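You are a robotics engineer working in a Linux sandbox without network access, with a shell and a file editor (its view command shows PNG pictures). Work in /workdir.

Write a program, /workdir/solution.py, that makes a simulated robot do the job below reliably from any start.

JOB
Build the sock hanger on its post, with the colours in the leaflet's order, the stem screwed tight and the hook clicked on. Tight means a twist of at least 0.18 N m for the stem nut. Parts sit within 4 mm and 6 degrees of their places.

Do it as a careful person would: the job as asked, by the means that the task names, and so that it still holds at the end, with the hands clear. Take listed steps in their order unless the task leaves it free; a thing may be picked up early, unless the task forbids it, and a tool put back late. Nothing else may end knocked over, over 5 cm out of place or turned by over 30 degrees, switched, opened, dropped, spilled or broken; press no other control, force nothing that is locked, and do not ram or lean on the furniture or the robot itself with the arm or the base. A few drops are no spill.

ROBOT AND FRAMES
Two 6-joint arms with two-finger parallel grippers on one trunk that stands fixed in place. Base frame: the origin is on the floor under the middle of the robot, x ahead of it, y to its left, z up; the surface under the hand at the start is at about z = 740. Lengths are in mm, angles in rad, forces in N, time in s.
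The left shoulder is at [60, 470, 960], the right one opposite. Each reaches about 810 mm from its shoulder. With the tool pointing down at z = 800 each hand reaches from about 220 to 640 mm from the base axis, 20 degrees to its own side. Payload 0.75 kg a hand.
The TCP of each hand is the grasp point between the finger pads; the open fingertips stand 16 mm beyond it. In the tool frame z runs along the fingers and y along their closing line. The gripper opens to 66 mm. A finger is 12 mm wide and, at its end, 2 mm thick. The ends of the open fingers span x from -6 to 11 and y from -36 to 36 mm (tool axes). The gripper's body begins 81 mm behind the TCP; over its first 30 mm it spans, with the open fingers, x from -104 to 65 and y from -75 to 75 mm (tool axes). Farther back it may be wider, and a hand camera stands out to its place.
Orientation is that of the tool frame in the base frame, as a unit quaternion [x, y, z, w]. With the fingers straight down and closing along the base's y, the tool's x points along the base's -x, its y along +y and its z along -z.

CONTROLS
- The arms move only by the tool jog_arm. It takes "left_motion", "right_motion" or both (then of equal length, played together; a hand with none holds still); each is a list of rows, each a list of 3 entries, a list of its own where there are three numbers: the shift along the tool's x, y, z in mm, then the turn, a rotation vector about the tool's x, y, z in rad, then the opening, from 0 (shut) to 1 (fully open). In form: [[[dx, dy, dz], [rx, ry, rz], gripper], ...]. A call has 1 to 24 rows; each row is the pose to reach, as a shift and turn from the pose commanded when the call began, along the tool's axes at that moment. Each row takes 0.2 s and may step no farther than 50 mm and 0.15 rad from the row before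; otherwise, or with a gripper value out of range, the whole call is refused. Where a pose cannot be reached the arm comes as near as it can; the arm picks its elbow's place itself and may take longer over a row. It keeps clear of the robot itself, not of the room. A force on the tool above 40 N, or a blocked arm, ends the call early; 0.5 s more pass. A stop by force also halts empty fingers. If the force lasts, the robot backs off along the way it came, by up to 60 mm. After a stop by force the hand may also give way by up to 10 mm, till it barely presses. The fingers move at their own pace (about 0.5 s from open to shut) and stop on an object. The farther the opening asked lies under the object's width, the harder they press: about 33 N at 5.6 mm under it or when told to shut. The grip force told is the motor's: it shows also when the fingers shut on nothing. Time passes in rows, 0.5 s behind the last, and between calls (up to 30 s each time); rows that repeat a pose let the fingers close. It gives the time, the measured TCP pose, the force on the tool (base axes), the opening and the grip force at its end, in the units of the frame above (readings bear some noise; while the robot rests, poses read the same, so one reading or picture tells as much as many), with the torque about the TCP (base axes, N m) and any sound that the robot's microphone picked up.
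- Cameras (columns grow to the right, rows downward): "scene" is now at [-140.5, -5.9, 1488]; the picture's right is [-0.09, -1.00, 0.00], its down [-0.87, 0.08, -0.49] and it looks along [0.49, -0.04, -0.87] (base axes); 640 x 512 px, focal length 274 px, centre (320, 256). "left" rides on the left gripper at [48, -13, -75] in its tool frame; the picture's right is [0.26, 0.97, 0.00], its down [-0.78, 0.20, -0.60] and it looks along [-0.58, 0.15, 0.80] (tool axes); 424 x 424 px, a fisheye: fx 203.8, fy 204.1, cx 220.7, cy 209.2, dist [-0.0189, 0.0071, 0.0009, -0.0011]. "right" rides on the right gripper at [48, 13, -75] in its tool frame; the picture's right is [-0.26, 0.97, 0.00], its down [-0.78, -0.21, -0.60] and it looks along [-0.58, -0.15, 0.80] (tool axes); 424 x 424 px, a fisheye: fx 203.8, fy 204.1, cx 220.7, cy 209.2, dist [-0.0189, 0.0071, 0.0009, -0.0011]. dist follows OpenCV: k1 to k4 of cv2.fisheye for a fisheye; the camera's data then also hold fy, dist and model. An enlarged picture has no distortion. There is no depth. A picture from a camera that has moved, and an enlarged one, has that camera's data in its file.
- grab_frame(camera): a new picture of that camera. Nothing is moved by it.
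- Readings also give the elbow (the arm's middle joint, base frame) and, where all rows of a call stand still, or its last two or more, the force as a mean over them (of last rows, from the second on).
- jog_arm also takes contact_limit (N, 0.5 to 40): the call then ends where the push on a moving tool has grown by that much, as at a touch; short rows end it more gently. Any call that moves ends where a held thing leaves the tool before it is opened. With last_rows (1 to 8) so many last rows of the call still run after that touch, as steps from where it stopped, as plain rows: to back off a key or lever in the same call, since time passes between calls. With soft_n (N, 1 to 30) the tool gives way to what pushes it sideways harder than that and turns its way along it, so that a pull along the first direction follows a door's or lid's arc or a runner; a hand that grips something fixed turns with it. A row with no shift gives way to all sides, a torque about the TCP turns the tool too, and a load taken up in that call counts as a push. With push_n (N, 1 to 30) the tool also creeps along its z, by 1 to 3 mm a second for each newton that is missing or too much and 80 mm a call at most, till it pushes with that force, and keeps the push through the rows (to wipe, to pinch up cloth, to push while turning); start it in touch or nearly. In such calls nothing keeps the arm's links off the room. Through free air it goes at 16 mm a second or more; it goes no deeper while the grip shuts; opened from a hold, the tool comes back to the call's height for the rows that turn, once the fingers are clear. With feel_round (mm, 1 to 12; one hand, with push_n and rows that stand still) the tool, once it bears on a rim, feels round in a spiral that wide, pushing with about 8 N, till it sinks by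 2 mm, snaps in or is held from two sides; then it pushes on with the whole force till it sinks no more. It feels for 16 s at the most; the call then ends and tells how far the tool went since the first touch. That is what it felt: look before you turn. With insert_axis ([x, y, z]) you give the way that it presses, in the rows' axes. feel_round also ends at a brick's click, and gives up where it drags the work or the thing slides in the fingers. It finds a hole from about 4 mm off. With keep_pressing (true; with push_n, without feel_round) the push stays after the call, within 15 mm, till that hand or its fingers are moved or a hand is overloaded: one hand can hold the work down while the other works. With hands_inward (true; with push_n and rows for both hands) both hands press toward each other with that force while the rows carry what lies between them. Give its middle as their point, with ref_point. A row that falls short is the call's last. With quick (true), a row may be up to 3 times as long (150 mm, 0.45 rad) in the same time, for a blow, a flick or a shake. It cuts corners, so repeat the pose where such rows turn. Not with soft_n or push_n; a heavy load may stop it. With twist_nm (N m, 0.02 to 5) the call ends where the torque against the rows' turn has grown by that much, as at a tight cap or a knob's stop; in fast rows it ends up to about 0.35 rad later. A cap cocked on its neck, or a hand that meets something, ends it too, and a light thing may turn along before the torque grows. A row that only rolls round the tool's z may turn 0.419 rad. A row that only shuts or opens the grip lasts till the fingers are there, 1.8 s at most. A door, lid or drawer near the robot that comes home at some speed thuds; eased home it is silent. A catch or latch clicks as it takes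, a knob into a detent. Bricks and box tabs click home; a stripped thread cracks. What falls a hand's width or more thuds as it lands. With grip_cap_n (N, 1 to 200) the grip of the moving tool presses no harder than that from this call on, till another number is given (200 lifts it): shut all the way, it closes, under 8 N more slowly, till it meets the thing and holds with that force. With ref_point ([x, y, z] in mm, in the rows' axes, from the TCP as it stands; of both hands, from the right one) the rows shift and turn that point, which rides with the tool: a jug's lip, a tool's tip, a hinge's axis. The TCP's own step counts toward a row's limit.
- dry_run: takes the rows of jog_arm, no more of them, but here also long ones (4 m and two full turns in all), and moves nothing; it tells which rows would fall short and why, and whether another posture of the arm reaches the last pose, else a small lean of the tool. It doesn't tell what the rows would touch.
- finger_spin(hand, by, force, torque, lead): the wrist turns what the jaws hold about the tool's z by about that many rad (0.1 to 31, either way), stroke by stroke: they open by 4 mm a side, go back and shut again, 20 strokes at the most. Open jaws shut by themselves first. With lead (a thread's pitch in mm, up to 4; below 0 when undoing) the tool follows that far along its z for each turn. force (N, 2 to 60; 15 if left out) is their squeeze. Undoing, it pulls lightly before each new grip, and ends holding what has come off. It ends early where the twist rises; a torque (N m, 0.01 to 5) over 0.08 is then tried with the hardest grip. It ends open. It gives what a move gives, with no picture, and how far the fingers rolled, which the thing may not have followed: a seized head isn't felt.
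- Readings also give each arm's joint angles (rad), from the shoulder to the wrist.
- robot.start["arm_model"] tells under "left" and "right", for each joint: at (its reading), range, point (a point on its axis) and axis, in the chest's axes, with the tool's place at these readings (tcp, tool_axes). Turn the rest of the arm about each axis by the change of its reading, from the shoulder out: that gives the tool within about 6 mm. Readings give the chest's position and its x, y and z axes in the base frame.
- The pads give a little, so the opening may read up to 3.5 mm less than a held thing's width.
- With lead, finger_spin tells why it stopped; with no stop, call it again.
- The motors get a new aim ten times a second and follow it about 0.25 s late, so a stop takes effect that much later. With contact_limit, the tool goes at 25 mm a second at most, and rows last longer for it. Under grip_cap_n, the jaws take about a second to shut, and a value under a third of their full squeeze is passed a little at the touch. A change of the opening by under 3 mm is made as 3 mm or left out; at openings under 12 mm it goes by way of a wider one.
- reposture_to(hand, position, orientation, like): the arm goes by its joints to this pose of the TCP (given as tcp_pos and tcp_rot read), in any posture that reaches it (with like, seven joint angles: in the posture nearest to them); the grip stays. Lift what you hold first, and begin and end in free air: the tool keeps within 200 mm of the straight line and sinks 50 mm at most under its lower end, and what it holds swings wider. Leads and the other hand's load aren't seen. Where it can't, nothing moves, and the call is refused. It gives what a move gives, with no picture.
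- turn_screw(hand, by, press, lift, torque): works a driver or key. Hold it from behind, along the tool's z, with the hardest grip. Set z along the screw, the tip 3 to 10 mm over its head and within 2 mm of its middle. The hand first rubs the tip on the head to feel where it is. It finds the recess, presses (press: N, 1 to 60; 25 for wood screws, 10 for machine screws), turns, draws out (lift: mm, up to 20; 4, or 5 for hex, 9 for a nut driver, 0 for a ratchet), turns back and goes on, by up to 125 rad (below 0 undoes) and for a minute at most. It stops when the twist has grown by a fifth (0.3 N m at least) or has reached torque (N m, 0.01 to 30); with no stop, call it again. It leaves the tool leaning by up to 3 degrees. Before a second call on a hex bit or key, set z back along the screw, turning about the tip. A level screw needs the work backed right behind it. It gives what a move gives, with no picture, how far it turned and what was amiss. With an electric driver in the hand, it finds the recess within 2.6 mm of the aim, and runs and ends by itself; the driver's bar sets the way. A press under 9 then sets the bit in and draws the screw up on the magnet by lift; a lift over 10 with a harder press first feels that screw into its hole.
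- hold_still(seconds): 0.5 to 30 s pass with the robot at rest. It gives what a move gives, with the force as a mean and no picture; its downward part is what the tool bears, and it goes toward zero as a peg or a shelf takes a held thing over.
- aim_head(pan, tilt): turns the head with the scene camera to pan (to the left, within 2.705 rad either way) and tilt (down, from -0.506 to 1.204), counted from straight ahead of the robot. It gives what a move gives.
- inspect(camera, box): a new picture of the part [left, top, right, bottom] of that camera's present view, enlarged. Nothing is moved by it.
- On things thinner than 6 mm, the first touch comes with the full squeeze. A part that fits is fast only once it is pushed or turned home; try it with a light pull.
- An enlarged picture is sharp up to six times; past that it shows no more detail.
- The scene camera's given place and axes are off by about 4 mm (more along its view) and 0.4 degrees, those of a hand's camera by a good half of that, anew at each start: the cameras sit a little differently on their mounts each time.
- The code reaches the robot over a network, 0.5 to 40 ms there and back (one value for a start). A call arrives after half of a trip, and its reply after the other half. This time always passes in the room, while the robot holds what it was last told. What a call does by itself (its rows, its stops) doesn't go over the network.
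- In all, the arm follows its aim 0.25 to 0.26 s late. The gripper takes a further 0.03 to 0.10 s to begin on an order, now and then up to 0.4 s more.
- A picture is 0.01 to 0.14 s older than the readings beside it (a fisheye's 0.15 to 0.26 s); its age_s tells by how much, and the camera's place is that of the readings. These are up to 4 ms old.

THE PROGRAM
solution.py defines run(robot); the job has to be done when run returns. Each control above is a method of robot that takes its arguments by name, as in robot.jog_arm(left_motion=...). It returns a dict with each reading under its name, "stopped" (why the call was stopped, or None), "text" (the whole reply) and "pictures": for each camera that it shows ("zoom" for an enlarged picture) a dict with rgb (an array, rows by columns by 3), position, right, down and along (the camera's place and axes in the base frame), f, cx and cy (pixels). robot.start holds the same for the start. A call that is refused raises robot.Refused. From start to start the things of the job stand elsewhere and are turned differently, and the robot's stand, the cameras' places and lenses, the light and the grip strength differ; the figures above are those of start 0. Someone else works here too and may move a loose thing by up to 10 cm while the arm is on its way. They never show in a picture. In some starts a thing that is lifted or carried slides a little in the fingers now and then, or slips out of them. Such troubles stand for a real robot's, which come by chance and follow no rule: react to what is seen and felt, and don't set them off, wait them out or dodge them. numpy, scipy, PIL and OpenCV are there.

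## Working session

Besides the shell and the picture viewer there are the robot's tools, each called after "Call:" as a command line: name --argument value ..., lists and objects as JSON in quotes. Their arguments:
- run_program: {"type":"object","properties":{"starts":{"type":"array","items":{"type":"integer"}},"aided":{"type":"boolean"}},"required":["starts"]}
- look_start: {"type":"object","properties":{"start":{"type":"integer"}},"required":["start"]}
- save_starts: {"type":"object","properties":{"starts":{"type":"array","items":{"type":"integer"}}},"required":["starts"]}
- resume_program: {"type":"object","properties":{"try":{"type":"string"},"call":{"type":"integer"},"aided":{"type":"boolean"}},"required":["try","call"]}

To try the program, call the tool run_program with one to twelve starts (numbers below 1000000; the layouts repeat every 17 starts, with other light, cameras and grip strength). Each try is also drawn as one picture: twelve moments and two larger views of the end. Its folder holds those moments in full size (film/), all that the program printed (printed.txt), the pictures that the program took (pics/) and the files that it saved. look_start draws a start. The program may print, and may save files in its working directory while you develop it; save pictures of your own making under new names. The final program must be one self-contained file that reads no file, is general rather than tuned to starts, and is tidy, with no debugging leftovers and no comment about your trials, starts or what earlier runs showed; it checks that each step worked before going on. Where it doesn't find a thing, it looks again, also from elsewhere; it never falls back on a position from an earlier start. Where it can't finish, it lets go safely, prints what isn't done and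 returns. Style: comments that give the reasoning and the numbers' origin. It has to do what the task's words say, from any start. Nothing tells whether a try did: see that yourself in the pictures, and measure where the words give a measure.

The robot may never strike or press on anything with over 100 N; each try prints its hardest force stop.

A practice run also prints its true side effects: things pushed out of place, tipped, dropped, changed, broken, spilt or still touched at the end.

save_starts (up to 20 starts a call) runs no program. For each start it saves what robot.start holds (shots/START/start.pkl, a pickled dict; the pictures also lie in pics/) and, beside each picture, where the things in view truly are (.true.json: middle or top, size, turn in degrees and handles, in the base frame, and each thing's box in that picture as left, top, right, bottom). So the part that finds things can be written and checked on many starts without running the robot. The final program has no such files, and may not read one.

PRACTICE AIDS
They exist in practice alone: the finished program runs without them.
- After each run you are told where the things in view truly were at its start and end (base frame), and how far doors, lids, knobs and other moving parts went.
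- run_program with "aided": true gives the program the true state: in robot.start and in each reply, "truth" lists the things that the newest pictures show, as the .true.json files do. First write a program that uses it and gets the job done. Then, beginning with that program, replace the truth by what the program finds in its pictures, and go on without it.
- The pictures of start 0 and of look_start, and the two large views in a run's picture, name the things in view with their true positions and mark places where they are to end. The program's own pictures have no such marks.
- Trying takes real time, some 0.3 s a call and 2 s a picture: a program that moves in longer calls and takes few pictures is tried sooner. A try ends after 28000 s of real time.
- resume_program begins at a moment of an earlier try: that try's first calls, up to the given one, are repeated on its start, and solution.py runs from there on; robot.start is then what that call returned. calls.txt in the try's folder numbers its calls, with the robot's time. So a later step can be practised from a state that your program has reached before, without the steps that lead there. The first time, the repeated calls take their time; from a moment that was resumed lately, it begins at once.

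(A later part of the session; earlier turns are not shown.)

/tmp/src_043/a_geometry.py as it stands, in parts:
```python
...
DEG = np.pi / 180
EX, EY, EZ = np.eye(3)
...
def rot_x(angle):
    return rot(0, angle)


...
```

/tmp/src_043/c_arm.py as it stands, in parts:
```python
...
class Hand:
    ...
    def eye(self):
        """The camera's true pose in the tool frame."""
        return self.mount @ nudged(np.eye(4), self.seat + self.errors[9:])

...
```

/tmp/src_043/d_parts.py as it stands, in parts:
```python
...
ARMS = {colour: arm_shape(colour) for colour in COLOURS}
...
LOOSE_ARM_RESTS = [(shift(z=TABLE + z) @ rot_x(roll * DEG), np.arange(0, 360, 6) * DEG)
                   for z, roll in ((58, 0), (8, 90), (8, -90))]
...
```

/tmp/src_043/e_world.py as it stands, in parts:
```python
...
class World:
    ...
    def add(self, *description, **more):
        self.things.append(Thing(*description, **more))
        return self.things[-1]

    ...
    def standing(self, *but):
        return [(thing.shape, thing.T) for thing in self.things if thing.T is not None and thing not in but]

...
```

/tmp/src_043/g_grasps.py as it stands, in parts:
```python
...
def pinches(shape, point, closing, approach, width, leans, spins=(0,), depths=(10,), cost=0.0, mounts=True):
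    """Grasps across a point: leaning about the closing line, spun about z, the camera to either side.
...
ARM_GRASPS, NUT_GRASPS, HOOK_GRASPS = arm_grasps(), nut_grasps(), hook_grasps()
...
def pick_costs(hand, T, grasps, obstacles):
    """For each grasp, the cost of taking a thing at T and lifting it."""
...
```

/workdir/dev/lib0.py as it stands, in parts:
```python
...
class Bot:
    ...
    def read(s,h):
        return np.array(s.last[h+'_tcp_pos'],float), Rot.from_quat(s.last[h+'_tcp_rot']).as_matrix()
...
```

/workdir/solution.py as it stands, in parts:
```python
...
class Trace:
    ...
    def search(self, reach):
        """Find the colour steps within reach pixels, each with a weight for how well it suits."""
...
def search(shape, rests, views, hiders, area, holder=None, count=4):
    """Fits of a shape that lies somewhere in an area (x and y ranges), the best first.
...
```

View /workdir/pics/m.png

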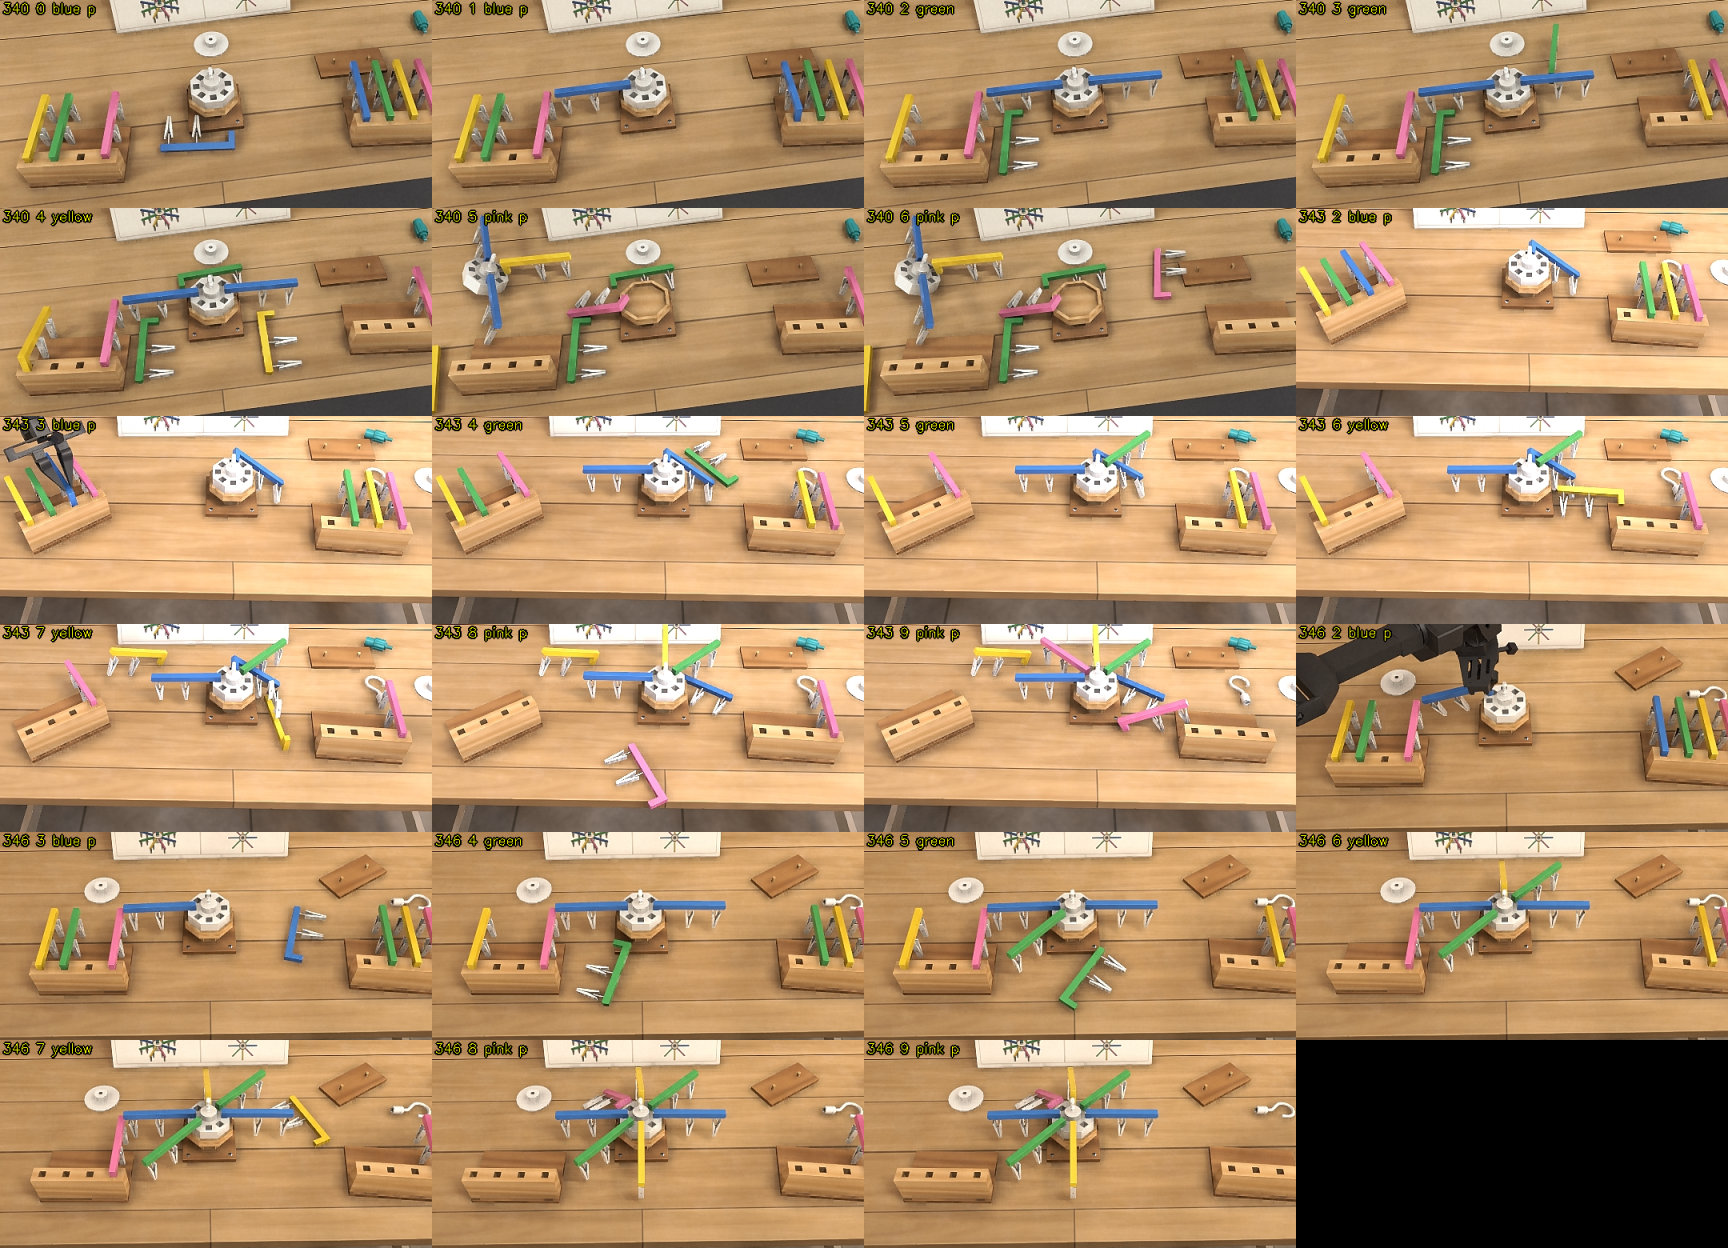

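```bash
cd /workdir; export OMP_NUM_THREADS=1 OPENBLAS_NUM_THREADS=1; cat > dev/d3.py <<'EOF'
exec(open('/workdir/dev/base.py').read())
class R:
    Refused=Exception
    def __init__(s,start): s.start=start
def offline(S):
    start = dict(S['start']); start['pictures'] = {c: {**p, 'rgb': np.zeros(p['rgb'], np.uint8)} for c, p in start['pictures'].items()}
    W=World(R(start)); W.head_fix=S['head_fix']
    for t,row in zip(W.things,S['things']):
        t.T,t.held,t.mounted=row[1:4]
        if t in W.arms and not row[4]: t.racked,t.rests=False,LOOSE_ARM_RESTS
    for h,(d,load,grasp) in zip(W.hands,S['hands']):
        h.__dict__.update(d); h.opening=float(h.opening); h.fix=np.eye(4)
    return W
if __name__=='__main__':
  bar=ARMS['blue']
  def ext(tilts):
    g=[]
    for tilt in tilts:
        R_=rot_x(tilt*DEG)[:3,:3]
        for x in (3,25,45,69,96,123,133): g+=pinches(bar,(x,0,7),R_@EY,R_@-EZ,12+abs(tilt)/5,range(-75,76,15),depths=(12,),mounts=False)
        for x,way in itertools.product((20,35,50,88,104),(EY,-EY)): g+=pinches(bar,(x,0,7),R_@EZ,R_@way,14+abs(tilt)/5,range(-60,61,15),depths=(13,),mounts=False)
    return g
  sets=[ARM_GRASPS,ext([0]),ext([-20,20]),ext([-35,35])]; print([len(s) for s in sets])
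  for run in ('038_start340','038_start341','038_start343','038_start346'):
    seen=set()
    for S in [e for e in load(run) if e['tag']=='snap' and e['label']=='trouble']:
        W=offline(S)
        for k,a in enumerate(W.arms):
            if a.T is None or a.mounted or a.racked: continue
            key=(k,)+tuple((a.T[:2,3]/25).round())
            if key in seen: continue
            seen.add(key)
            n=[[int(np.isfinite(pick_costs(h,a.T,s,W.standing(a))).sum()) for h in W.hands] for s in sets]
            print(run[-3:],'%4.0f'%S['time'],a.name[:6],(a.T[:3,3]-[*W.hub.T[:2,3],740]).round(),'x',a.T[:3,0].round(1),'z',a.T[:3,2].round(1),n)
EOF
python3 dev/d3.py
```

```text
[230, 212, 348, 308]
340  474 green  [  5. 135.   8.] x [-1.   0.1  0. ] z [0.1 1.  0. ] [[0, 0], [0, 0], [5, 0], [0, 0]]
340  604 green  [109.  66.   8.] x [ 0.1 -1.  -0. ] z [1.  0.1 0. ] [[0, 0], [2, 0], [0, 0], [0, 0]]
340  754 yellow [-66. 370.   8.] x [ 1.  -0.3 -0. ] z [ 0.3  1.  -0. ] [[6, 0], [14, 0], [35, 0], [0, 0]]
340 1843 yellow [135. 281.  58.] x [ 0. -1. -0.] z [-0. -0.  1.] [[138, 0], [70, 0], [95, 0], [83, 0]]
340 1869 pink p [41. 17.  8.] x [-0.  1. -0.] z [-1. -0.  0.] [[0, 0], [0, 0], [0, 0], [0, 0]]
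340 2381 pink p [128. 382.  58.] x [0.9 0.5 0. ] z [-0. -0.  1.] [[132, 0], [63, 0], [119, 0], [91, 0]]
341  736 blue p [193. 496.  58.] x [-0.9 -0.5 -0. ] z [-0.  0.  1.] [[98, 0], [62, 0], [100, 0], [98, 0]]
341 1120 green  [-53. -50.   9.] x [-0.7  0.7 -0. ] z [0.7 0.7 0. ] [[0, 0], [0, 0], [6, 9], [0, 0]]
341 1999 yellow [  21. -504.   56.] x [-0.5 -0.8  0. ] z [0. 0. 1.] [[0, 196], [0, 115], [0, 149], [0, 92]]
341 2088 yellow [  50. -500.    7.] x [-0. -1.  0.] z [ 1. -0. -0.] [[0, 10], [0, 13], [0, 27], [0, 0]]
341 2545 pink p [-117.   25.    6.] x [0.1 1.  0. ] z [-1.   0.1 -0. ] [[0, 0], [0, 0], [0, 0], [0, 0]]
343  322 blue p [ 84. -10.  56.] x [-0.7 -0.7  0. ] z [0. 0. 1.] [[0, 14], [0, 20], [0, 26], [0, 24]]
343 1925 yellow [152. 156.   9.] x [ 0.1  1.  -0. ] z [ 1.  -0.1 -0. ] [[0, 0], [0, 0], [0, 0], [0, 0]]
346  876 yellow [ 75. -11.   8.] x [ 1.   0.1 -0. ] z [-0.1  1.   0. ] [[0, 0], [0, 0], [0, 0], [0, 0]]
346 1351 pink p [ 75. -39.   8.] x [ 0.4  0.9 -0. ] z [ 0.9 -0.4 -0. ] [[0, 0], [0, 0], [0, 0], [0, 0]]
```

```bash
cd /workdir; sed -n 44,106p src/a_geometry.py; sed -n 56,60p src/c_arm.py; grep -n "def blocks" -A16 src/b_vision.py; awk '$1>=1203 && $1<=1330' runs/038_start341/say.txt | cut -c1-170 | head -30
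```

```text
def shift(x=0.0, y=0.0, z=0.0):
    T = np.eye(4)
    T[:3, 3] = x, y, z
    return T


def rot(axis, angle):
    T = np.zeros(np.shape(angle) + (4, 4)) + np.eye(4)
    i, j = (axis + 1) % 3, (axis + 2) % 3
    T[..., i, i] = T[..., j, j] = np.cos(angle)
    T[..., j, i] = np.sin(angle)
    T[..., i, j] = -T[..., j, i]
    return T


def rot_x(angle):
    return rot(0, angle)


def rot_y(angle):
    return rot(1, angle)


def rot_z(angle):
    return rot(2, angle)


def pose(R, p):
    T = np.eye(4)
    T[:3, :3], T[:3, 3] = R, p
    return T


def inv(T):
    return np.linalg.inv(T)


def apply(T, P):
    move = T[:3, 3] if T.ndim == 2 else T[..., None, :3, 3]
    return np.asarray(P, float) @ np.swapaxes(T[..., :3, :3], -1, -2) + move


def rotvec(T):
    return Rotation.from_matrix(T[:3, :3]).as_rotvec()


def rotmat(v):
    return cv2.Rodrigues(np.array(v, float))[0]


def nudged(T, d, centre=None):
    """T shifted by d[:3] and turned by d[3:] about a centre (its own origin), in the outer axes."""
    R, centre = rotmat(d[3:]), T[:3, 3] if centre is None else centre
    return pose(R @ T[:3, :3], centre + R @ (T[:3, 3] - centre) + d[:3])


def gap(A, B):
    """The nudge that takes pose A to pose B."""
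    return np.r_[B[:3, 3] - A[:3, 3], rotvec(B @ inv(A))]


def angle_between(a, b):
    return float(np.arccos(np.clip(unit(a) @ unit(b), -1, 1)))
def tool_at(p, towards, lean):
    """Fingers down at p, leaning by lean towards a heading; the camera is on the side they lean from."""
    return shift(*p) @ rot_z(towards) @ rot_y(np.pi - lean)


116:    def blocks(self, eye, P, grow=0.0, beyond=False):
117-        """Which sight lines from eye to the points meet the shape; or, going on beyond them, its colour."""
118-        hit = np.zeros(len(P), bool)
119-        for planes in self.solids[:self.painted if beyond else None]:
120-            room = planes[:, 3] + grow - planes[:, :3] @ eye
121-            rate = (P - eye) @ planes[:, :3].T
122-            t = room / np.where(np.abs(rate) < 1e-9, 1e-9, rate)
123-            enter = np.where(rate <= -1e-9, t, 0).max(1)
124-            leave = np.where(rate > -1e-9, t, np.inf).min(1)
125-            # A camera is not hidden by its own housing.
126-            hit |= (enter < (leave if beyond else np.minimum(leave, 1))) & (room.min() < 0)
127-        return hit
128-
129-    def edges(self, eye):
130-        """Edge points seen from eye: place, way across the edge (outward), and kind."""
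131-        C, A, r = self.round[:, :3], self.round[:, 3:6], self.round[:, 6:]
132-        to_eye = eye - C - A * ((eye - C) * A).sum(1, keepdims=True)
1203 DROP yellow peg arm [427. 215. 873.] 0.0
1203 TROUBLE the left arm was stopped: the held thing left the tool 
1217 plan yellow peg arm left [96,7/+180t] 4.9 
1229 sight yellow peg arm 2 0.79 [ 1.51 -1.98  0.32] mm [ 0.63 -1.78 -0.04] deg
1235 close left width 13.3 [ 0.2   0.97 -1.91] mm [-0.27 -0.09  0.04] deg
1237 pass right [3,9/-15o] 1.7
1241 HEARD None stopped in row 8 (left hand): the held thing left the tool; the commanded pose is now the measured one
1241 TROUBLE the left arm was stopped: stopped in row 8 (left hand): the held thing left the tool; the commanded pose is now the measured one 
1255 plan yellow peg arm left [96,7/+180o] 5.4 
1265 sight yellow peg arm 2 0.78 [ 1.66 -0.07 -2.16] mm [-0.64 -0.32 -0.6 ] deg
1271 close left width 13.3 [ 0.43  0.48 -0.43] mm [ 0.07 -0.12  0.13] deg
1273 pass right [3,9/-15o] 1.9
1287 sight yellow peg arm 2 0.79 [ 1.88 -2.51  1.84] mm [-1.    0.17 -0.23] deg
1293 close right width 10.9 [-0.72  0.09 -2.2 ] mm [ 0.22  0.06 -0.06] deg
1297 way 5 [1.55 1.61 2.35 2.41]
1310 watch 270 15
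1316 measure [0.62 0.71 0.73 0.76] [ 86 122  94 276] tool [-0.63 -0.03 -0.15] mm [-0.15 -0.16  0.13] deg part [-0.09  0.18 -1.65] mm [ 0.14 -1.1   0.47] deg
1322 measure [0.63 0.76 0.67 0.75] [ 87 116  65 254] tool [-0.55 -0.34  0.14] mm [ 0.09 -0.06  0.24] deg part [ 0.9   0.15 -0.6 ] mm [-0.03 -0.01  0.07] deg
1322 watch 345 15
```

```bash
cd /workdir; ls; wc -l src/*.py; diff -rq src /tmp/src_043; ls dev | tr '\n' ' '
```

```text
dev
pics
runs
shots
solution.py
src
start0
view_all.py
   106 src/a_geometry.py
   457 src/b_vision.py
   339 src/c_arm.py
   146 src/d_parts.py
   181 src/e_world.py
   184 src/f_survey.py
   234 src/g_grasps.py
   517 src/h_handling.py
   342 src/i_mounting.py
   125 src/j_job.py
  2631 total
a1.py a10.py a11.py a12.py a13.py a14.py a2.py a3.py a4.py a5.py a6.py a7.py a8.py a9.py base.py build.py calib.py d1.py d2.py d3.py e1.py e10.py e11.py e12.py e13.py e14.py e15.py e16.py e17.py e18.py e19.py e2.py e20.py e21.py e22.py e3.py e4.py e5.py e6.py e7.py e8.py e9.py ed.py fake.py fing.py fing2.py inject.py k1.py kin.py lib0.py mont.py off.py resume.py s1.py see.py show.py showm.py shows.py spy.py st1.py st2.py st3.py t1.py t10.py t11.py t12.py t13.py t14.py t15.py t16.py t17.py t18.py t19.py t2.py t20.py t21.py t3.py t4.py t5.py t6.py t7.py t8.py t9.py worlds.pkl 
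```

```bash
cd /workdir; cat dev/build.py; grep -n "# DEV" src/*.py | head -60; cat src/j_job.py
```

```text
# build.py [extra files]: the development build; build.py final: the program as handed in
import glob, sys
final = sys.argv[1:] == ['final']
files = sorted(glob.glob('/workdir/src/[a-y]_*.py')) + ([] if final else sys.argv[1:] or ['/workdir/dev/spy.py'])
text = ''.join(open(f).read() for f in files)
if final:
    text = ''.join(line for line in text.splitlines(True) if not line.rstrip().endswith('# DEV'))
open('/workdir/solution.py', 'w').write(text)
compile(text, 'solution.py', 'exec')
src/c_arm.py:101:        if self.reply.get("heard") or self.reply["stopped"]: say('HEARD', self.reply.get("heard"), self.reply["stopped"])  # DEV
src/c_arm.py:240:        if "every row" not in text: say('DRY', text[:200])  # DEV
src/c_arm.py:249:            if short: say('SHORT', [v for k, v in reply.items() if 'out of reach' in k])  # DEV
src/c_arm.py:335:        say('  felt', self.link.reply['stopped'], [v for k, v in self.link.reply.items() if 'first touch' in k])  # DEV
src/f_survey.py:131:    note('tips', view=pack(view), T=fit.T); say('tips', hand.name, '%.2f' % fit.score, fmt(gap(np.eye(4), inv(hand.at) @ fit.T)))  # DEV
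src/f_survey.py:152:            note('cal', view=pack(view), T=fit.T); say('cal', hand.name, '%.2f' % fit.score, fmt(gap(hub, fit.T)))  # DEV
src/h_handling.py:114:    for view in views: note('sight', view=pack(view), T=fit.T, guess=T, name=thing.name)  # DEV
src/h_handling.py:115:    say('sight', thing.name, len(views), '%.2f' % fit.score, fmt(gap(T, fit.T)))  # DEV
src/h_handling.py:128:    say('close', hand.name, 'width %.1f' % hand.width, fmt(slip))  # DEV
src/h_handling.py:146:        say('plan', thing.name, hand.name, gname(grasp), '%.1f' % plan.cost, '' if plan.spot is None else plan.spot[:2, 3])  # DEV
src/h_handling.py:185:    say('  rack', shown.sum(), '%.2f %.2f' % (stayed, carried), hand.told('force'))  # DEV
src/h_handling.py:225:        say('WEDGED', hand.width, hand.opening)  # DEV
src/h_handling.py:245:    say('pass', taker.name, gname(take), '%.1f' % found[0])  # DEV
src/h_handling.py:352:            say('rack', arm.name, room(np.eye(4)[None]), steps[gains.argmax()], room(shifts[[gains.argmax()]]), free[gains.argmax()])  # DEV
src/h_handling.py:374:    say('dragged', fmt(gap(goal, dragged)), seen is not None and fmt(gap(goal, seen)))  # DEV
src/h_handling.py:423:                say('watch %.0f %.0f' % (heading(post[:3, 2]) / DEG % 360, np.arcsin(-post[2, 2]) / DEG))  # DEV
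src/h_handling.py:466:    for view, mix in views:  # DEV
src/h_handling.py:467:        note('measure', view=pack(view), x=x, held=held, part=part, centre=centre, name=thing.name, k=mix.argmax(), own=own[1], mate=mate[1], widths=(hand.width, idle.width), things=[(t.name, t.T) for t in world.things if t is not thing], refs=[r.name for r in seat.references])  # DEV
src/h_handling.py:468:    say('measure' + '2' * int(views[0][1][3]), np.r_[shares[0], pooled], np.r_[counts[0], counts[1:].sum(0)].astype(int), 'tool', fmt(x[0]), 'part', fmt(x[2]))  # DEV
src/h_handling.py:480:    say('slid', '%.2f' % fit.score, fit.points, fmt(slip))  # DEV
src/i_mounting.py:17:    say('way', np.argsort(costs)[attempt % len(ways)], np.sort(costs)[:len(ways)])  # DEV
src/i_mounting.py:79:        say('  corner', fmt(np.r_[SOCKET_HALF - out[:2] * apply(inv(seat.T), spot())[:2], apply(inv(seat.T), spot())[2], 0, 0, 0]))  # DEV
src/i_mounting.py:120:        say('  deep', fmt(gap(np.eye(4), inv(seat.T) @ hand.at @ thing.held)))  # DEV
src/i_mounting.py:166:    say('  seated', thing.name, seen, fmt(gap(np.eye(4), inv(seat.T) @ thing.T)))  # DEV
src/i_mounting.py:207:        say('hanger', '%.2f' % fit.score, fit.points, fmt(gap(home, fit.T))); note('sight', view=pack(view), T=fit.T, guess=home, name='head hub')  # DEV
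src/i_mounting.py:283:    say('stroke', hand.name, len(tools), 'lean %.0f' % (angle_between(tools[0][:3, 2], -EZ) / DEG), 'left %.1f' % left)  # DEV
src/i_mounting.py:286:    say('  frictions', np.array(frictions))  # DEV
src/i_mounting.py:294:        z0 = (hand.at - tools[0])[:3, 3]  # DEV
src/i_mounting.py:300:        say('  twists %.1f' % left, np.array(twists[1:]), hand.width, z0, (hand.at - tools[-1])[:3, 3], hand.told('force'))  # DEV
src/i_mounting.py:321:        say('  push', force, hand.at[:3, 3] - hand.pose_at(q)[:3, 3], hand.told('force'), hand.width)  # DEV
src/j_job.py:42:            say('TROUBLE', trouble, '' if isinstance(trouble, Trouble) else traceback.format_exc()); snap(world, 'trouble')  # DEV
src/j_job.py:59:    snap(world, thing.name + ' done')  # DEV
src/j_job.py:91:    snap(world, 'surveyed', colours=colours)  # DEV
src/j_job.py:115:    robot = Counted(robot)  # DEV
src/j_job.py:117:    WORLD.append(world)  # DEV
src/j_job.py:125:    say('END', missing); save()  # DEV


# ---------------------------------------------------------------------------
# The job, and getting over mishaps
# ---------------------------------------------------------------------------

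MISHAPS = (Trouble, ValueError, IndexError, cv2.error)    # a picture without the thing can upset a fit


def regroup(world, keep=True):
    """After a mishap: get both hands clear of the work, and keep or set down what they still hold."""
    world.link.call("hold_still", seconds=1)
    for hand in world.hands:
        if hand.load and hand.shut_on(hand.grasp.width) and not hand.load.mounted:
            hand.follow(hand.line(raised(hand, hand.at, 25), 8))
        else:
            let_go(hand)
    for hand in world.hands:
        if hand.load is None:
            world.park(hand)
    for hand in world.hands:
        if hand.load and not keep:
            set_aside(world, hand)
            world.park(hand)
    if world.surveyed and not world.disc.mounted and not any(hand.load for hand in world.hands):
        seat_hub(world)


def persist(world, step, *arguments):
    """Do a step, and after a mishap take it up again from the state that things are then in.

    After every second mishap the part is set down, to be looked at and taken afresh.
    """
    for mishaps in range(6):
        try:
            for hand in world.hands:
                hand.leave()
            if mishaps:
                regroup(world, keep=mishaps % 2 == 1)
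            return step(world, *arguments)
        except MISHAPS as trouble:
            say('TROUBLE', trouble, '' if isinstance(trouble, Trouble) else traceback.format_exc()); snap(world, 'trouble')  # DEV
            if mishaps == 5:
                raise
            print(f"Trying again, since {trouble}.")


def mount(world, thing, seat, finish):
    """Bring a part into its seat, unless it is there already, and finish it off."""
    hand = world.hands[0]
    fallen = sighting(world, thing, head_views(world)) if thing.mounted else None
    if fallen is not None:
        thing.T, thing.mounted = fallen, False
    if not thing.mounted:
        hand = fetch(world, thing, seat)
        world.link.heard = ""
        insert(world, hand, seat)
    finish(world, hand, thing, seat)
    snap(world, thing.name + ' done')  # DEV


def pair_off(world, colour, angle):
    """Both arms of a colour, each with the socket that it is the easier to bring to.

    The one nearer the hub goes first, since it may stand in the other's way.
    """
    arms = [arm for arm in world.arms if arm.shape is ARMS[colour]]
    for arm in arms:
        if arm.T is None:
            find(world, arm)
    arms.sort(key=lambda arm: norm(apply(arm.T, BAR_END / 2 * EX) - world.hub.T[:3, 3]))
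    seats = [arm_seat(world, angle + turn, world.standing(*arms)) for turn in (0, np.pi)]

    def cost(order):
        plans = [plan_for(world, arm, seat) for arm, seat in zip(arms, order)]
        return sum(plan.cost if plan else 100 for plan in plans)

    return zip(arms, min((seats, seats[::-1]), key=cost))


def top_parts(world):
    """Disc, nut and hook in the leaflet's order, each with its seat and what finishes it off."""
    hub, disc, nut, level = world.hub, world.disc, world.nut, BOSS_TOP + DISC_TOP
    return [(disc, peg_seat(world, BOSS_TOP, STUD_TOP, 0, [hub, *world.arms]), press_home),
            (nut, peg_seat(world, level, STUD_TOP, THREAD, [disc, hub]), screw_tight),
            (world.hook, peg_seat(world, level + NUT_COLLAR, level + NUT_TOP, 2, [nut, disc]), click_on)]


def build(world, done):
    colours, world.surveyed = persist(world, survey), True
    snap(world, 'surveyed', colours=colours)  # DEV
    for thing, seat, _ in top_parts(world):
        persist(world, clear_away, thing, seat)
    for arm, goal in rack_moves(world, colours):
        persist(world, drag_rack, arm, goal)
    for colour, angle in colours:
        for arm, seat in persist(world, pair_off, colour, angle):
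            persist(world, mount, arm, seat, press_home)
            done.append(arm)
    persist(world, seat_hub)
    for thing, seat, finish in top_parts(world):
        persist(world, mount, thing, seat, finish)
        done.append(thing)


def withdraw(world):
    """Set down whatever is still held, and take both hands away."""
    if any(hand.load for hand in world.hands):
        regroup(world, keep=False)
    for hand in world.hands:
        world.park(hand)


def run(robot):
    robot = Counted(robot)  # DEV
    world, done = World(robot), []
    WORLD.append(world)  # DEV
    for step, arguments in ((build, [done]), (functools.partial(persist, step=withdraw), [])):
        try:
            step(world, *arguments)
        except MISHAPS as trouble:
            print(f"Giving up, since {trouble}.")
    missing = [thing.name for thing in world.parts if thing not in done]
    print("Not done: " + ", ".join(missing) if missing else "The sock hanger is built.")
    say('END', missing); save()  # DEV
```

```bash
cd /workdir; cat src/i_mounting.py
```

```text
# ---------------------------------------------------------------------------
# Mounting the parts
# ---------------------------------------------------------------------------

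def height(seat, T):
    return float((inv(seat.T) @ T)[2, 3])


def present(world, hand, seat, attempt=0):
    """Hold the load over its seat, with the other hand watching. Returns the way in, another at each attempt."""
    thing, mate = hand.load, world.other(hand)
    costs = seat.costs(hand, [hand.grasp], world.standing(), 1.0)[:, 0]
    ways = seat.ways[np.argsort(costs)[:max(1, (costs < costs.min() + 0.9).sum())]]
    way = ways[attempt % len(ways)]
    say('way', np.argsort(costs)[attempt % len(ways)], np.sort(costs)[:len(ways)])  # DEV
    tools = way @ inv(thing.held)
    if norm((mate.at - seat.T)[:3, 3]) < 170:
        world.park(mate)
    world.go(hand, tools[0])
    watch(world, hand, thing, way[[0, -1]], np.array([tools[0], tools[-1], tools[-1] @ shift(z=-APPROACH)]))
    return way


def take_aim(world, hand, seat, part):
    """Measure and correct until the load hangs at this pose, just clear of its seat."""
    thing = hand.load
    for turn in range(4):
        if not measure(world, hand, thing, seat, two_sides=turn > 0):
            raise Trouble(f"the cameras do not find the {thing.name} over its seat")
        slip = gap(hand.grasp.T, inv(thing.held))
        if norm(slip[:3]) > 8 or norm(slip[3:]) > 8 * DEG:    # the way in was chosen for another grasp
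            hand.grasp = Grasp(inv(thing.held), hand.grasp.width, 0, hand.grasp.mounts)
            raise Trouble(f"the {thing.name} has slid in the fingers")
        target = part @ inv(thing.held)
        off = norm(gap(hand.at @ thing.held, part)[:3])
        if off > 3:
            hand.follow(hand.line(target, 6))
        hand.settle(target, 0.6)
        if turn and off < 3:
            break


def drive(hand, path, pushes=0.0):
    """Go along a path of joint angles in touch with the work."""
    stopped = hand.play(hand.leading(path)[0] + pushes)
    if stopped:
        raise Trouble(f"the {hand.name} arm was stopped: {stopped}")


def press(hand, start, *tools):
    """Go slowly through these poses. The arm is soft: 3 mm too far presses with 2 N."""
    drive(hand, np.vstack([hand.line(T, 2, before) for before, T in zip((start,) + tools, tools)]))


def nestle(hand, seat, start):
    """Dip the lowest corner of a peg arm's tenon into the socket, draw it into the socket's corner,
    set the tenon upright there and lower it half way.

    The joints' friction would swallow moves this small, so each starts from where the last has
    really ended, and carries a push. Over 3 N would tip the bar in the pinch, or the corner would
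    climb the wall.
    """
    held, axes = hand.load.held, seat.T[:3, :3]
    corner = TENON_CORNERS[apply(start, TENON_CORNERS)[:, 2].argmin()]
    out = np.sign(corner) * [1, 1, 0]
    pushes = [np.zeros(3)]

    def spot():
        return apply(hand.at @ held, corner)

    def stage(push, *targets):
        path = np.vstack([hand.line(T, 1.5, before) for before, T in zip((hand.at,) + targets, targets)])
        path = np.vstack([path, path[-1] + (path[-1] - np.vstack([hand.joints, path])[-2]) / 2])
        ramp = np.linspace(pushes[-1], axes @ push, min(3, len(path) - 1) + 1)[1:]
        pushes.append(ramp[-1])
        drive(hand, path, [hand.pushing(q, ramp[min(k, len(ramp) - 1)], spot()) for k, q in enumerate(path)])
        say('  corner', fmt(np.r_[SOCKET_HALF - out[:2] * apply(inv(seat.T), spot())[:2], apply(inv(seat.T), spot())[2], 0, 0, 0]))  # DEV

    def depth():
        return seat.T[2, 3] - spot()[2]

    down, across = -2.5 * EZ, out * [1.5, 2.7, 0]
    stage(down, shift(z=-5.5) @ start @ inv(held))
    to_go = (out * (SOCKET_HALF + 1.5) - apply(inv(seat.T), spot())) * [1, 1, 0] - EZ
    stage(down + across, shift(*axes @ to_go) @ hand.at)
    stage(down + across, nudged(hand.at, np.r_[-1.5 * EZ, gap(hand.at @ held, seat.T)[3:]], spot()))
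    stage(down + 0.4 * across, shift(z=np.clip(depth() - TENON / 2, -7, -1)) @ hand.at)
    if depth() < 7:                                       # cocked, or on the very edge: rocking frees it
        tip = apply(hand.at @ held, -TENON * EZ)
        stage(down, *[nudged(hand.at, np.r_[-0.5 * k * EZ, polar(3 * DEG * (k < 9), k * 60 * DEG)], tip) for k in range(1, 10)])


def insert(world, hand, seat):
    """Lead the load into its seat, as far as it goes with a light push."""
    thing = hand.load

    def inside():
        """Well below the rim; had it slid down outside, it would be over 12 mm off to one side."""
        x, y, z = (inv(seat.T) @ hand.at @ thing.held)[:3, 3]
        return z < seat.mouth - 5 and np.hypot(x, y) < 7

    def caught():
        """One side view tells the distance badly. So it takes a second one to overrule the joints."""
        held, felt = thing.held, inside()
        measure(world, hand, thing, seat)
        if felt and not inside() and take_post(world, world.other(hand), world.other(hand).posts):
            thing.held = held
            measure(world, hand, thing, seat)
        return inside()

    for attempt in range(5):
        way = present(world, hand, seat, attempt)
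        take_aim(world, hand, seat, way[1])
        if thing in world.arms:
            nestle(hand, seat, way[1])
        else:
            press(hand, *way[1:-1] @ inv(thing.held))
        say('  deep', fmt(gap(np.eye(4), inv(seat.T) @ hand.at @ thing.held)))  # DEV
        if caught():
            break
        if thing not in world.arms:                       # a round hole can be found by feel
            hand.feel_down(3)
            if caught():
                break
        # Straight up and with no side load, since a jammed part would lift the hub out of its cup.
        hand.relax()
        below = max(0.0, seat.mouth - height(seat, hand.at @ thing.held))
        hand.follow(hand.line(shift(z=below + 14) @ hand.at, 2.5))
    else:
        raise Trouble(f"the {thing.name} does not go into its place")
    cramped = thing in world.arms and height(seat, way[-1]) > 1   # the fingers have no room lower down
    to_go = height(seat, hand.at @ thing.held) - height(seat, way[-1])
    press(hand, hand.at, shift(z=-to_go - (0 if cramped else 4)) @ hand.at)
    thing.mounted = True
    thing.T = shift(z=max(0.0, height(seat, hand.at @ thing.held)) - height(seat, way[-1])) @ way[-1]


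def choose(world, thing, grasps):
    """The best suited hand and grasp for a mounted part. That hand gets ready, and the other makes room."""
    costs = [pick_costs(hand, thing.T, grasps, world.standing(thing)) for hand in world.hands]
    h, k = np.unravel_index(np.argmin(costs), np.shape(costs))
    if np.isinf(costs[h][k]):
        raise Trouble(f"no hand can get at the {thing.name} in its place")
    hand, grasp = world.hands[h], grasps[k]
    world.park(world.other(hand))
    hand.opening = grasp.width and grasp.width + PICK_GAP
    return hand, grasp


def come_over(world, thing, seat, grasps):
    """Bring a hand 12 mm above one of these grasps of a mounted part, and measure there. Returns both."""
    hand, grasp = choose(world, thing, grasps)
    above = shift(z=12) @ thing.T @ grasp.T
    world.go(hand, above @ shift(z=-30))
    hand.follow(hand.line(above, 10))
    watch(world, hand, thing, thing.T[None], np.array([above, thing.T @ grasp.T, above @ shift(z=-APPROACH)]))
    measure(world, hand, thing, seat)
    hand.settle(shift(z=12) @ thing.T @ grasp.T, 1.0)
    return hand, grasp


def seen_home(world, hand, thing, seat, tolerance):
    seen = measure(world, hand, thing, seat)
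    say('  seated', thing.name, seen, fmt(gap(np.eye(4), inv(seat.T) @ thing.T)))  # DEV
    return seen and height(seat, thing.T) < tolerance


def press_home(world, hand, thing, seat):
    """A bar or disc that stands proud would hold the nut up: press it down with shut fingertips."""
    if hand.load is thing:
        let_go(hand)
    pokes, tolerance = (DISC_POKES, 2.0) if thing is world.disc else (ARM_POKES, 1.2)
    for overshoot in (6, 10, 16):
        if seen_home(world, hand, thing, seat, tolerance):
            return
        hand = come_over(world, thing, seat, pokes)[0]
        above = hand.at
        press(hand, above, shift(z=-12 - height(seat, thing.T) - overshoot) @ above)
        hand.follow(hand.line(above, 10))
        hand.back_off(25)
    if not seen_home(world, hand, thing, seat, tolerance):
        raise Trouble(f"the {thing.name} is not all the way down")


def seat_hub(world):
    """The hub sits loosely in a cup 10 mm deep. If it has got onto the rim, lift it back in by its stud.

    Both are octagons with about 2 degrees of play, so each attempt turns the hub a little differently.
    """
    hub, home = world.hub, world.post.T
    places = [(thing, thing.T) for thing in world.things if thing is hub or thing.mounted]

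    def note_at(T):
        for thing, place in places:
            thing.T = T @ inv(home) @ place

    def upright(T):
        return angle_between(T[:3, 2], EZ) < 4 * DEG      # with one edge on the rim it leans by 9 degrees

    for twist in (0, 2, -2, 4, -4, 0):
        for hand in world.hands:
            world.park(hand)
        view = world.look(apply(home, HUB.corners), 15)
        fit = locate(HUB, home, spread([15, 15, 0.5], 3), [view], world.standing(hub, world.post)[1:], 45, 6)
        say('hanger', '%.2f' % fit.score, fit.points, fmt(gap(home, fit.T))); note('sight', view=pack(view), T=fit.T, guess=home, name='head hub')  # DEV
        if fit.score > FAINT and norm(gap(home, fit.T)[:3]) < 4 and upright(fit.T):
            return
        try:
            note_at(pose(fit.T[:3, :3], view.on_level(view.project(fit.T[:3, 3]), HUB_LEVEL + 8)))
            hand, grasp = choose(world, hub, STUD_GRASPS)
            T = sight(world, hand, hub, hub.T, hub.T @ grasp.T @ shift(z=-APPROACH), [8, 8, 6], [6, 6, 3])
            if T is None:
                raise Trouble("the hub is not on its post")
            if T[2, 3] < home[2, 3] + 4 and upright(T):
                return
            held = close_on(hand, hub, T, grasp)
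            if held is not None:
                above = shift(z=16) @ home @ rot_z(twist * DEG) @ inv(held)
                press(hand, hand.at, shift(z=16 + home[2, 3] - T[2, 3]) @ hand.at, above)
                hand.settle(above)
                press(hand, above, shift(z=-7) @ above)
                hand.feel_down(4)
                hand.relax()
                let_go(hand)
        finally:
            note_at(home)
    raise Trouble("the hub does not sit in its cup")


PITCH, THREAD = 1.25, 8.0     # an M8 thread; the nut takes it up over the last 8 mm
TIGHT = 0.18 + 0.05           # the twist asked for (N m), and what a reading of it may be off
STROKE_STEP = 8 * DEG         # just under the most that one row may turn


def plan_stroke(world, nut):
    """The hand and the tool's poses for the longest clockwise stroke round the nut.

    No hand reaches the nut from straight above, so the tool leans and swings round it.
    """
    turns, best = np.arange(2 * np.pi, -2 * np.pi, -STROKE_STEP), (None, [])
    for hand, grasp in itertools.product(world.hands, SCREW_GRASPS):
        tools = nut.T @ rot_z(turns) @ grasp.T
        q = hand.joints_for(tools)
        able = (hand.room(tools) > 0.08) & (hand.room(tools @ shift(z=-40)) > -0.05) & (q[:, 4] > 0.4)
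        able[1:] &= np.abs(np.diff(q, axis=0)).max(1) < 0.45
        able[able] = hand_clearance(hand, tools[able], grasp.width + 18, world.standing(nut)) > 6
        for ok, run in itertools.groupby(range(len(turns)), able.item):
            run = list(run)
            if ok and len(run) > len(best[1]):
                best = hand, tools[run]
    if len(best[1]) < 5:
        raise Trouble("no hand can turn the stem nut")
    return best


def stroke(hand, nut, tools, steps, force):
    """Swing through the tool's poses in so many steps, and give the torque about the vertical after each.

    The hand keeps the height that it has and bears down, so that the thread takes and the hub,
    which sits loosely in its cup, is not lifted.
    """
    level = shift(z=(hand.at - tools[0])[2, 3])
    for part in np.array_split(hand.joints_for(level @ tools[1:]), steps):
        drive(hand, part, [hand.pushing(q, -force * EZ, nut.T[:3, 3]) for q in part])
        yield hand.told("wrist_torque")[2]


def screw_tight(world, hand, nut, seat):
    """Screw the nut down stroke by stroke, the last of them in small steps, until it is tight."""
    if hand.load is nut:
        let_go(hand)
    left = height(seat, nut.T) if measure(world, hand, nut, seat) else 0.0
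    nut.T = seat.T @ shift(z=THREAD / 2)
    hand, tools = plan_stroke(world, nut)
    steps, wide = len(tools) - 1, 2 * NUT_RADIUS + 18
    lead = PITCH * steps * STROKE_STEP / (2 * np.pi)
    world.park(world.other(hand))
    hand.opening = wide
    world.go(hand, tools[0] @ shift(z=-40))
    hand.follow(hand.line(tools[0], 10))
    say('stroke', hand.name, len(tools), 'lean %.0f' % (angle_between(tools[0][:3, 2], -EZ) / DEG), 'left %.1f' % left)  # DEV
    # The torque that is read has the joints' friction in it, alike in every stroke. An empty stroke tells it.
    frictions = list(stroke(hand, nut, tools, steps, 0))
    say('  frictions', np.array(frictions))  # DEV
    for _ in range(int((THREAD + 3) / lead)):
        drive(hand, hand.joints_for(tools[-2::-1]))
        hand.settle(tools[0], 2.0, 3)
        hand.grip(0)
        if not hand.shut_on(2 * NUT_RADIUS):
            raise Trouble("the fingers missed the stem nut")
        left, twists = left - lead, [0.0]
        z0 = (hand.at - tools[0])[:3, 3]  # DEV
        idle = frictions if left < 1 else frictions[-1:]
        for torque, friction in zip(stroke(hand, nut, tools, len(idle), 6), idle):
            twists.append(torque - friction)
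            if min(twists[-2:]) > TIGHT:                  # two readings, since one alone may be a stray
                break
        say('  twists %.1f' % left, np.array(twists[1:]), hand.width, z0, (hand.at - tools[-1])[:3, 3], hand.told('force'))  # DEV
        hand.relax()
        hand.grip(wide)
        if min(twists[-2:]) > TIGHT:
            break
    else:
        raise Trouble("the stem nut does not come tight")
    nut.T = seat.T
    hand.back_off(30)
    watch(world, hand, nut, nut.T[None], hand.at[None])
    if not seen_home(world, hand, nut, seat, 2.0):
        raise Trouble("the stem nut is not down on the disc")
    nut.T = seat.T
    print(f"The stem nut is down, and tightened with {twists[-1]:.2f} N m.")


def push_until_click(hand, seat, give):
    """Push down ever harder, until the click or until the fingers have slid by give mm; then let go."""
    q, z = hand.joints, hand.at[2, 3]
    for force in range(6, 31, 3):                         # a push fit takes 5 to about 25 N
        stopped = hand.bear(q, -force * EZ, seat.T[:3, 3])
        say('  push', force, hand.at[:3, 3] - hand.pose_at(q)[:3, 3], hand.told('force'), hand.width)  # DEV
        if stopped or hand.link.reply.get("heard") or hand.at[2, 3] < z - give:
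            break
    hand.relax()
    let_go(hand)


def click_on(world, hand, hook, seat):
    """A pinch on the cap slides at about 20 N. If that is too little, the fingers stand on the cap."""
    def clicked():
        return seen_home(world, hand, hook, seat, 3.0) and "snap" in world.link.heard

    if hand.load is hook:
        push_until_click(hand, seat, 3.5)
    if not clicked():
        hand, grasp = come_over(world, hook, seat, SHOULDER_GRASPS)
        hand.follow(hand.line(shift(z=2) @ hook.T @ grasp.T, 5))
        hand.grip(0)
        press(hand, hand.at, shift(z=-5) @ hand.at)
        push_until_click(hand, seat, 8)
        if not clicked():
            raise Trouble("the hook has not clicked on")
```

```bash
cd /workdir; python3 dev/build.py final; wc solution.py; cat > dev/unused.py <<'E'
import ast, re, collections, builtins, sys
text = open('/workdir/solution.py').read()
tree = ast.parse(text)
defs, uses = collections.Counter(), collections.Counter()
for n in ast.walk(tree):
    if isinstance(n, (ast.FunctionDef, ast.ClassDef)): defs[n.name] += 1
    elif isinstance(n, ast.Name): (defs if isinstance(n.ctx, ast.Store) else uses)[n.id] += 1
    elif isinstance(n, ast.Attribute): (defs if isinstance(n.ctx, ast.Store) else uses)[n.attr] += 1
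    elif isinstance(n, ast.arg): defs[n.arg] += 1
    elif isinstance(n, ast.alias): defs[(n.asname or n.name).split('.')[0]] += 1
    elif isinstance(n, ast.ExceptHandler) and n.name: defs[n.name] += 1
print('unused:', [d for d in defs if not uses[d] and not d.startswith('__')])
names = {n.id for n in ast.walk(tree) if isinstance(n, ast.Name) and isinstance(n.ctx, ast.Load)}
print('undefined:', [n for n in names if n not in defs and not hasattr(builtins, n)])
for f in ast.walk(tree):
    if isinstance(f, ast.FunctionDef):
        st = {n.id for n in ast.walk(f) if isinstance(n, ast.Name) and isinstance(n.ctx, ast.Store)} | {a.arg for a in f.args.args}
        ld = {n.id for n in ast.walk(f) if isinstance(n, ast.Name) and isinstance(n.ctx, ast.Load)}
        if st - ld - {'_', 'self'}: print('local unused', f.name, st - ld - {'_', 'self'})
print('long lines', sum(len(l) > 120 for l in text.splitlines()), max(len(l) for l in text.splitlines()))
print([l for l in text.splitlines() if re.search(r'#.*\b(trial|start \d|earlier run|try \d|debug|DEV|TODO)', l, re.I)])
E
python3 dev/unused.py; cat src/a_geometry.py | head -50
```

```text
  2595  16664 128905 solution.py
unused: ['_']
undefined: []
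local unused close_on {'thing'}
local unused draw_out {'world'}
long lines 8 128
[]
import functools
import itertools

import cv2
import numpy as np
from scipy.linalg import block_diag
from scipy.optimize import least_squares
from scipy.spatial import ConvexHull
from scipy.spatial.transform import Rotation

DEG = np.pi / 180
EX, EY, EZ = np.eye(3)


class Trouble(Exception):
    """A step did not work."""


# ---------------------------------------------------------------------------
# Poses: 4 x 4 matrices (or stacks of them), mm and rad
# ---------------------------------------------------------------------------

def unit(v):
    v = np.asarray(v, float)
    return v / np.maximum(np.linalg.norm(v, axis=-1, keepdims=True), 1e-12)


def norm(v):
    return float(np.linalg.norm(v))


def wrap(angle):
    return (angle + np.pi) % (2 * np.pi) - np.pi


def heading(v):
    return np.arctan2(v[..., 1], v[..., 0])


def polar(r, angle, z=0.0):
    return np.array([r * np.cos(angle), r * np.sin(angle), z])


def shift(x=0.0, y=0.0, z=0.0):
    T = np.eye(4)
    T[:3, 3] = x, y, z
    return T


def rot(axis, angle):
```

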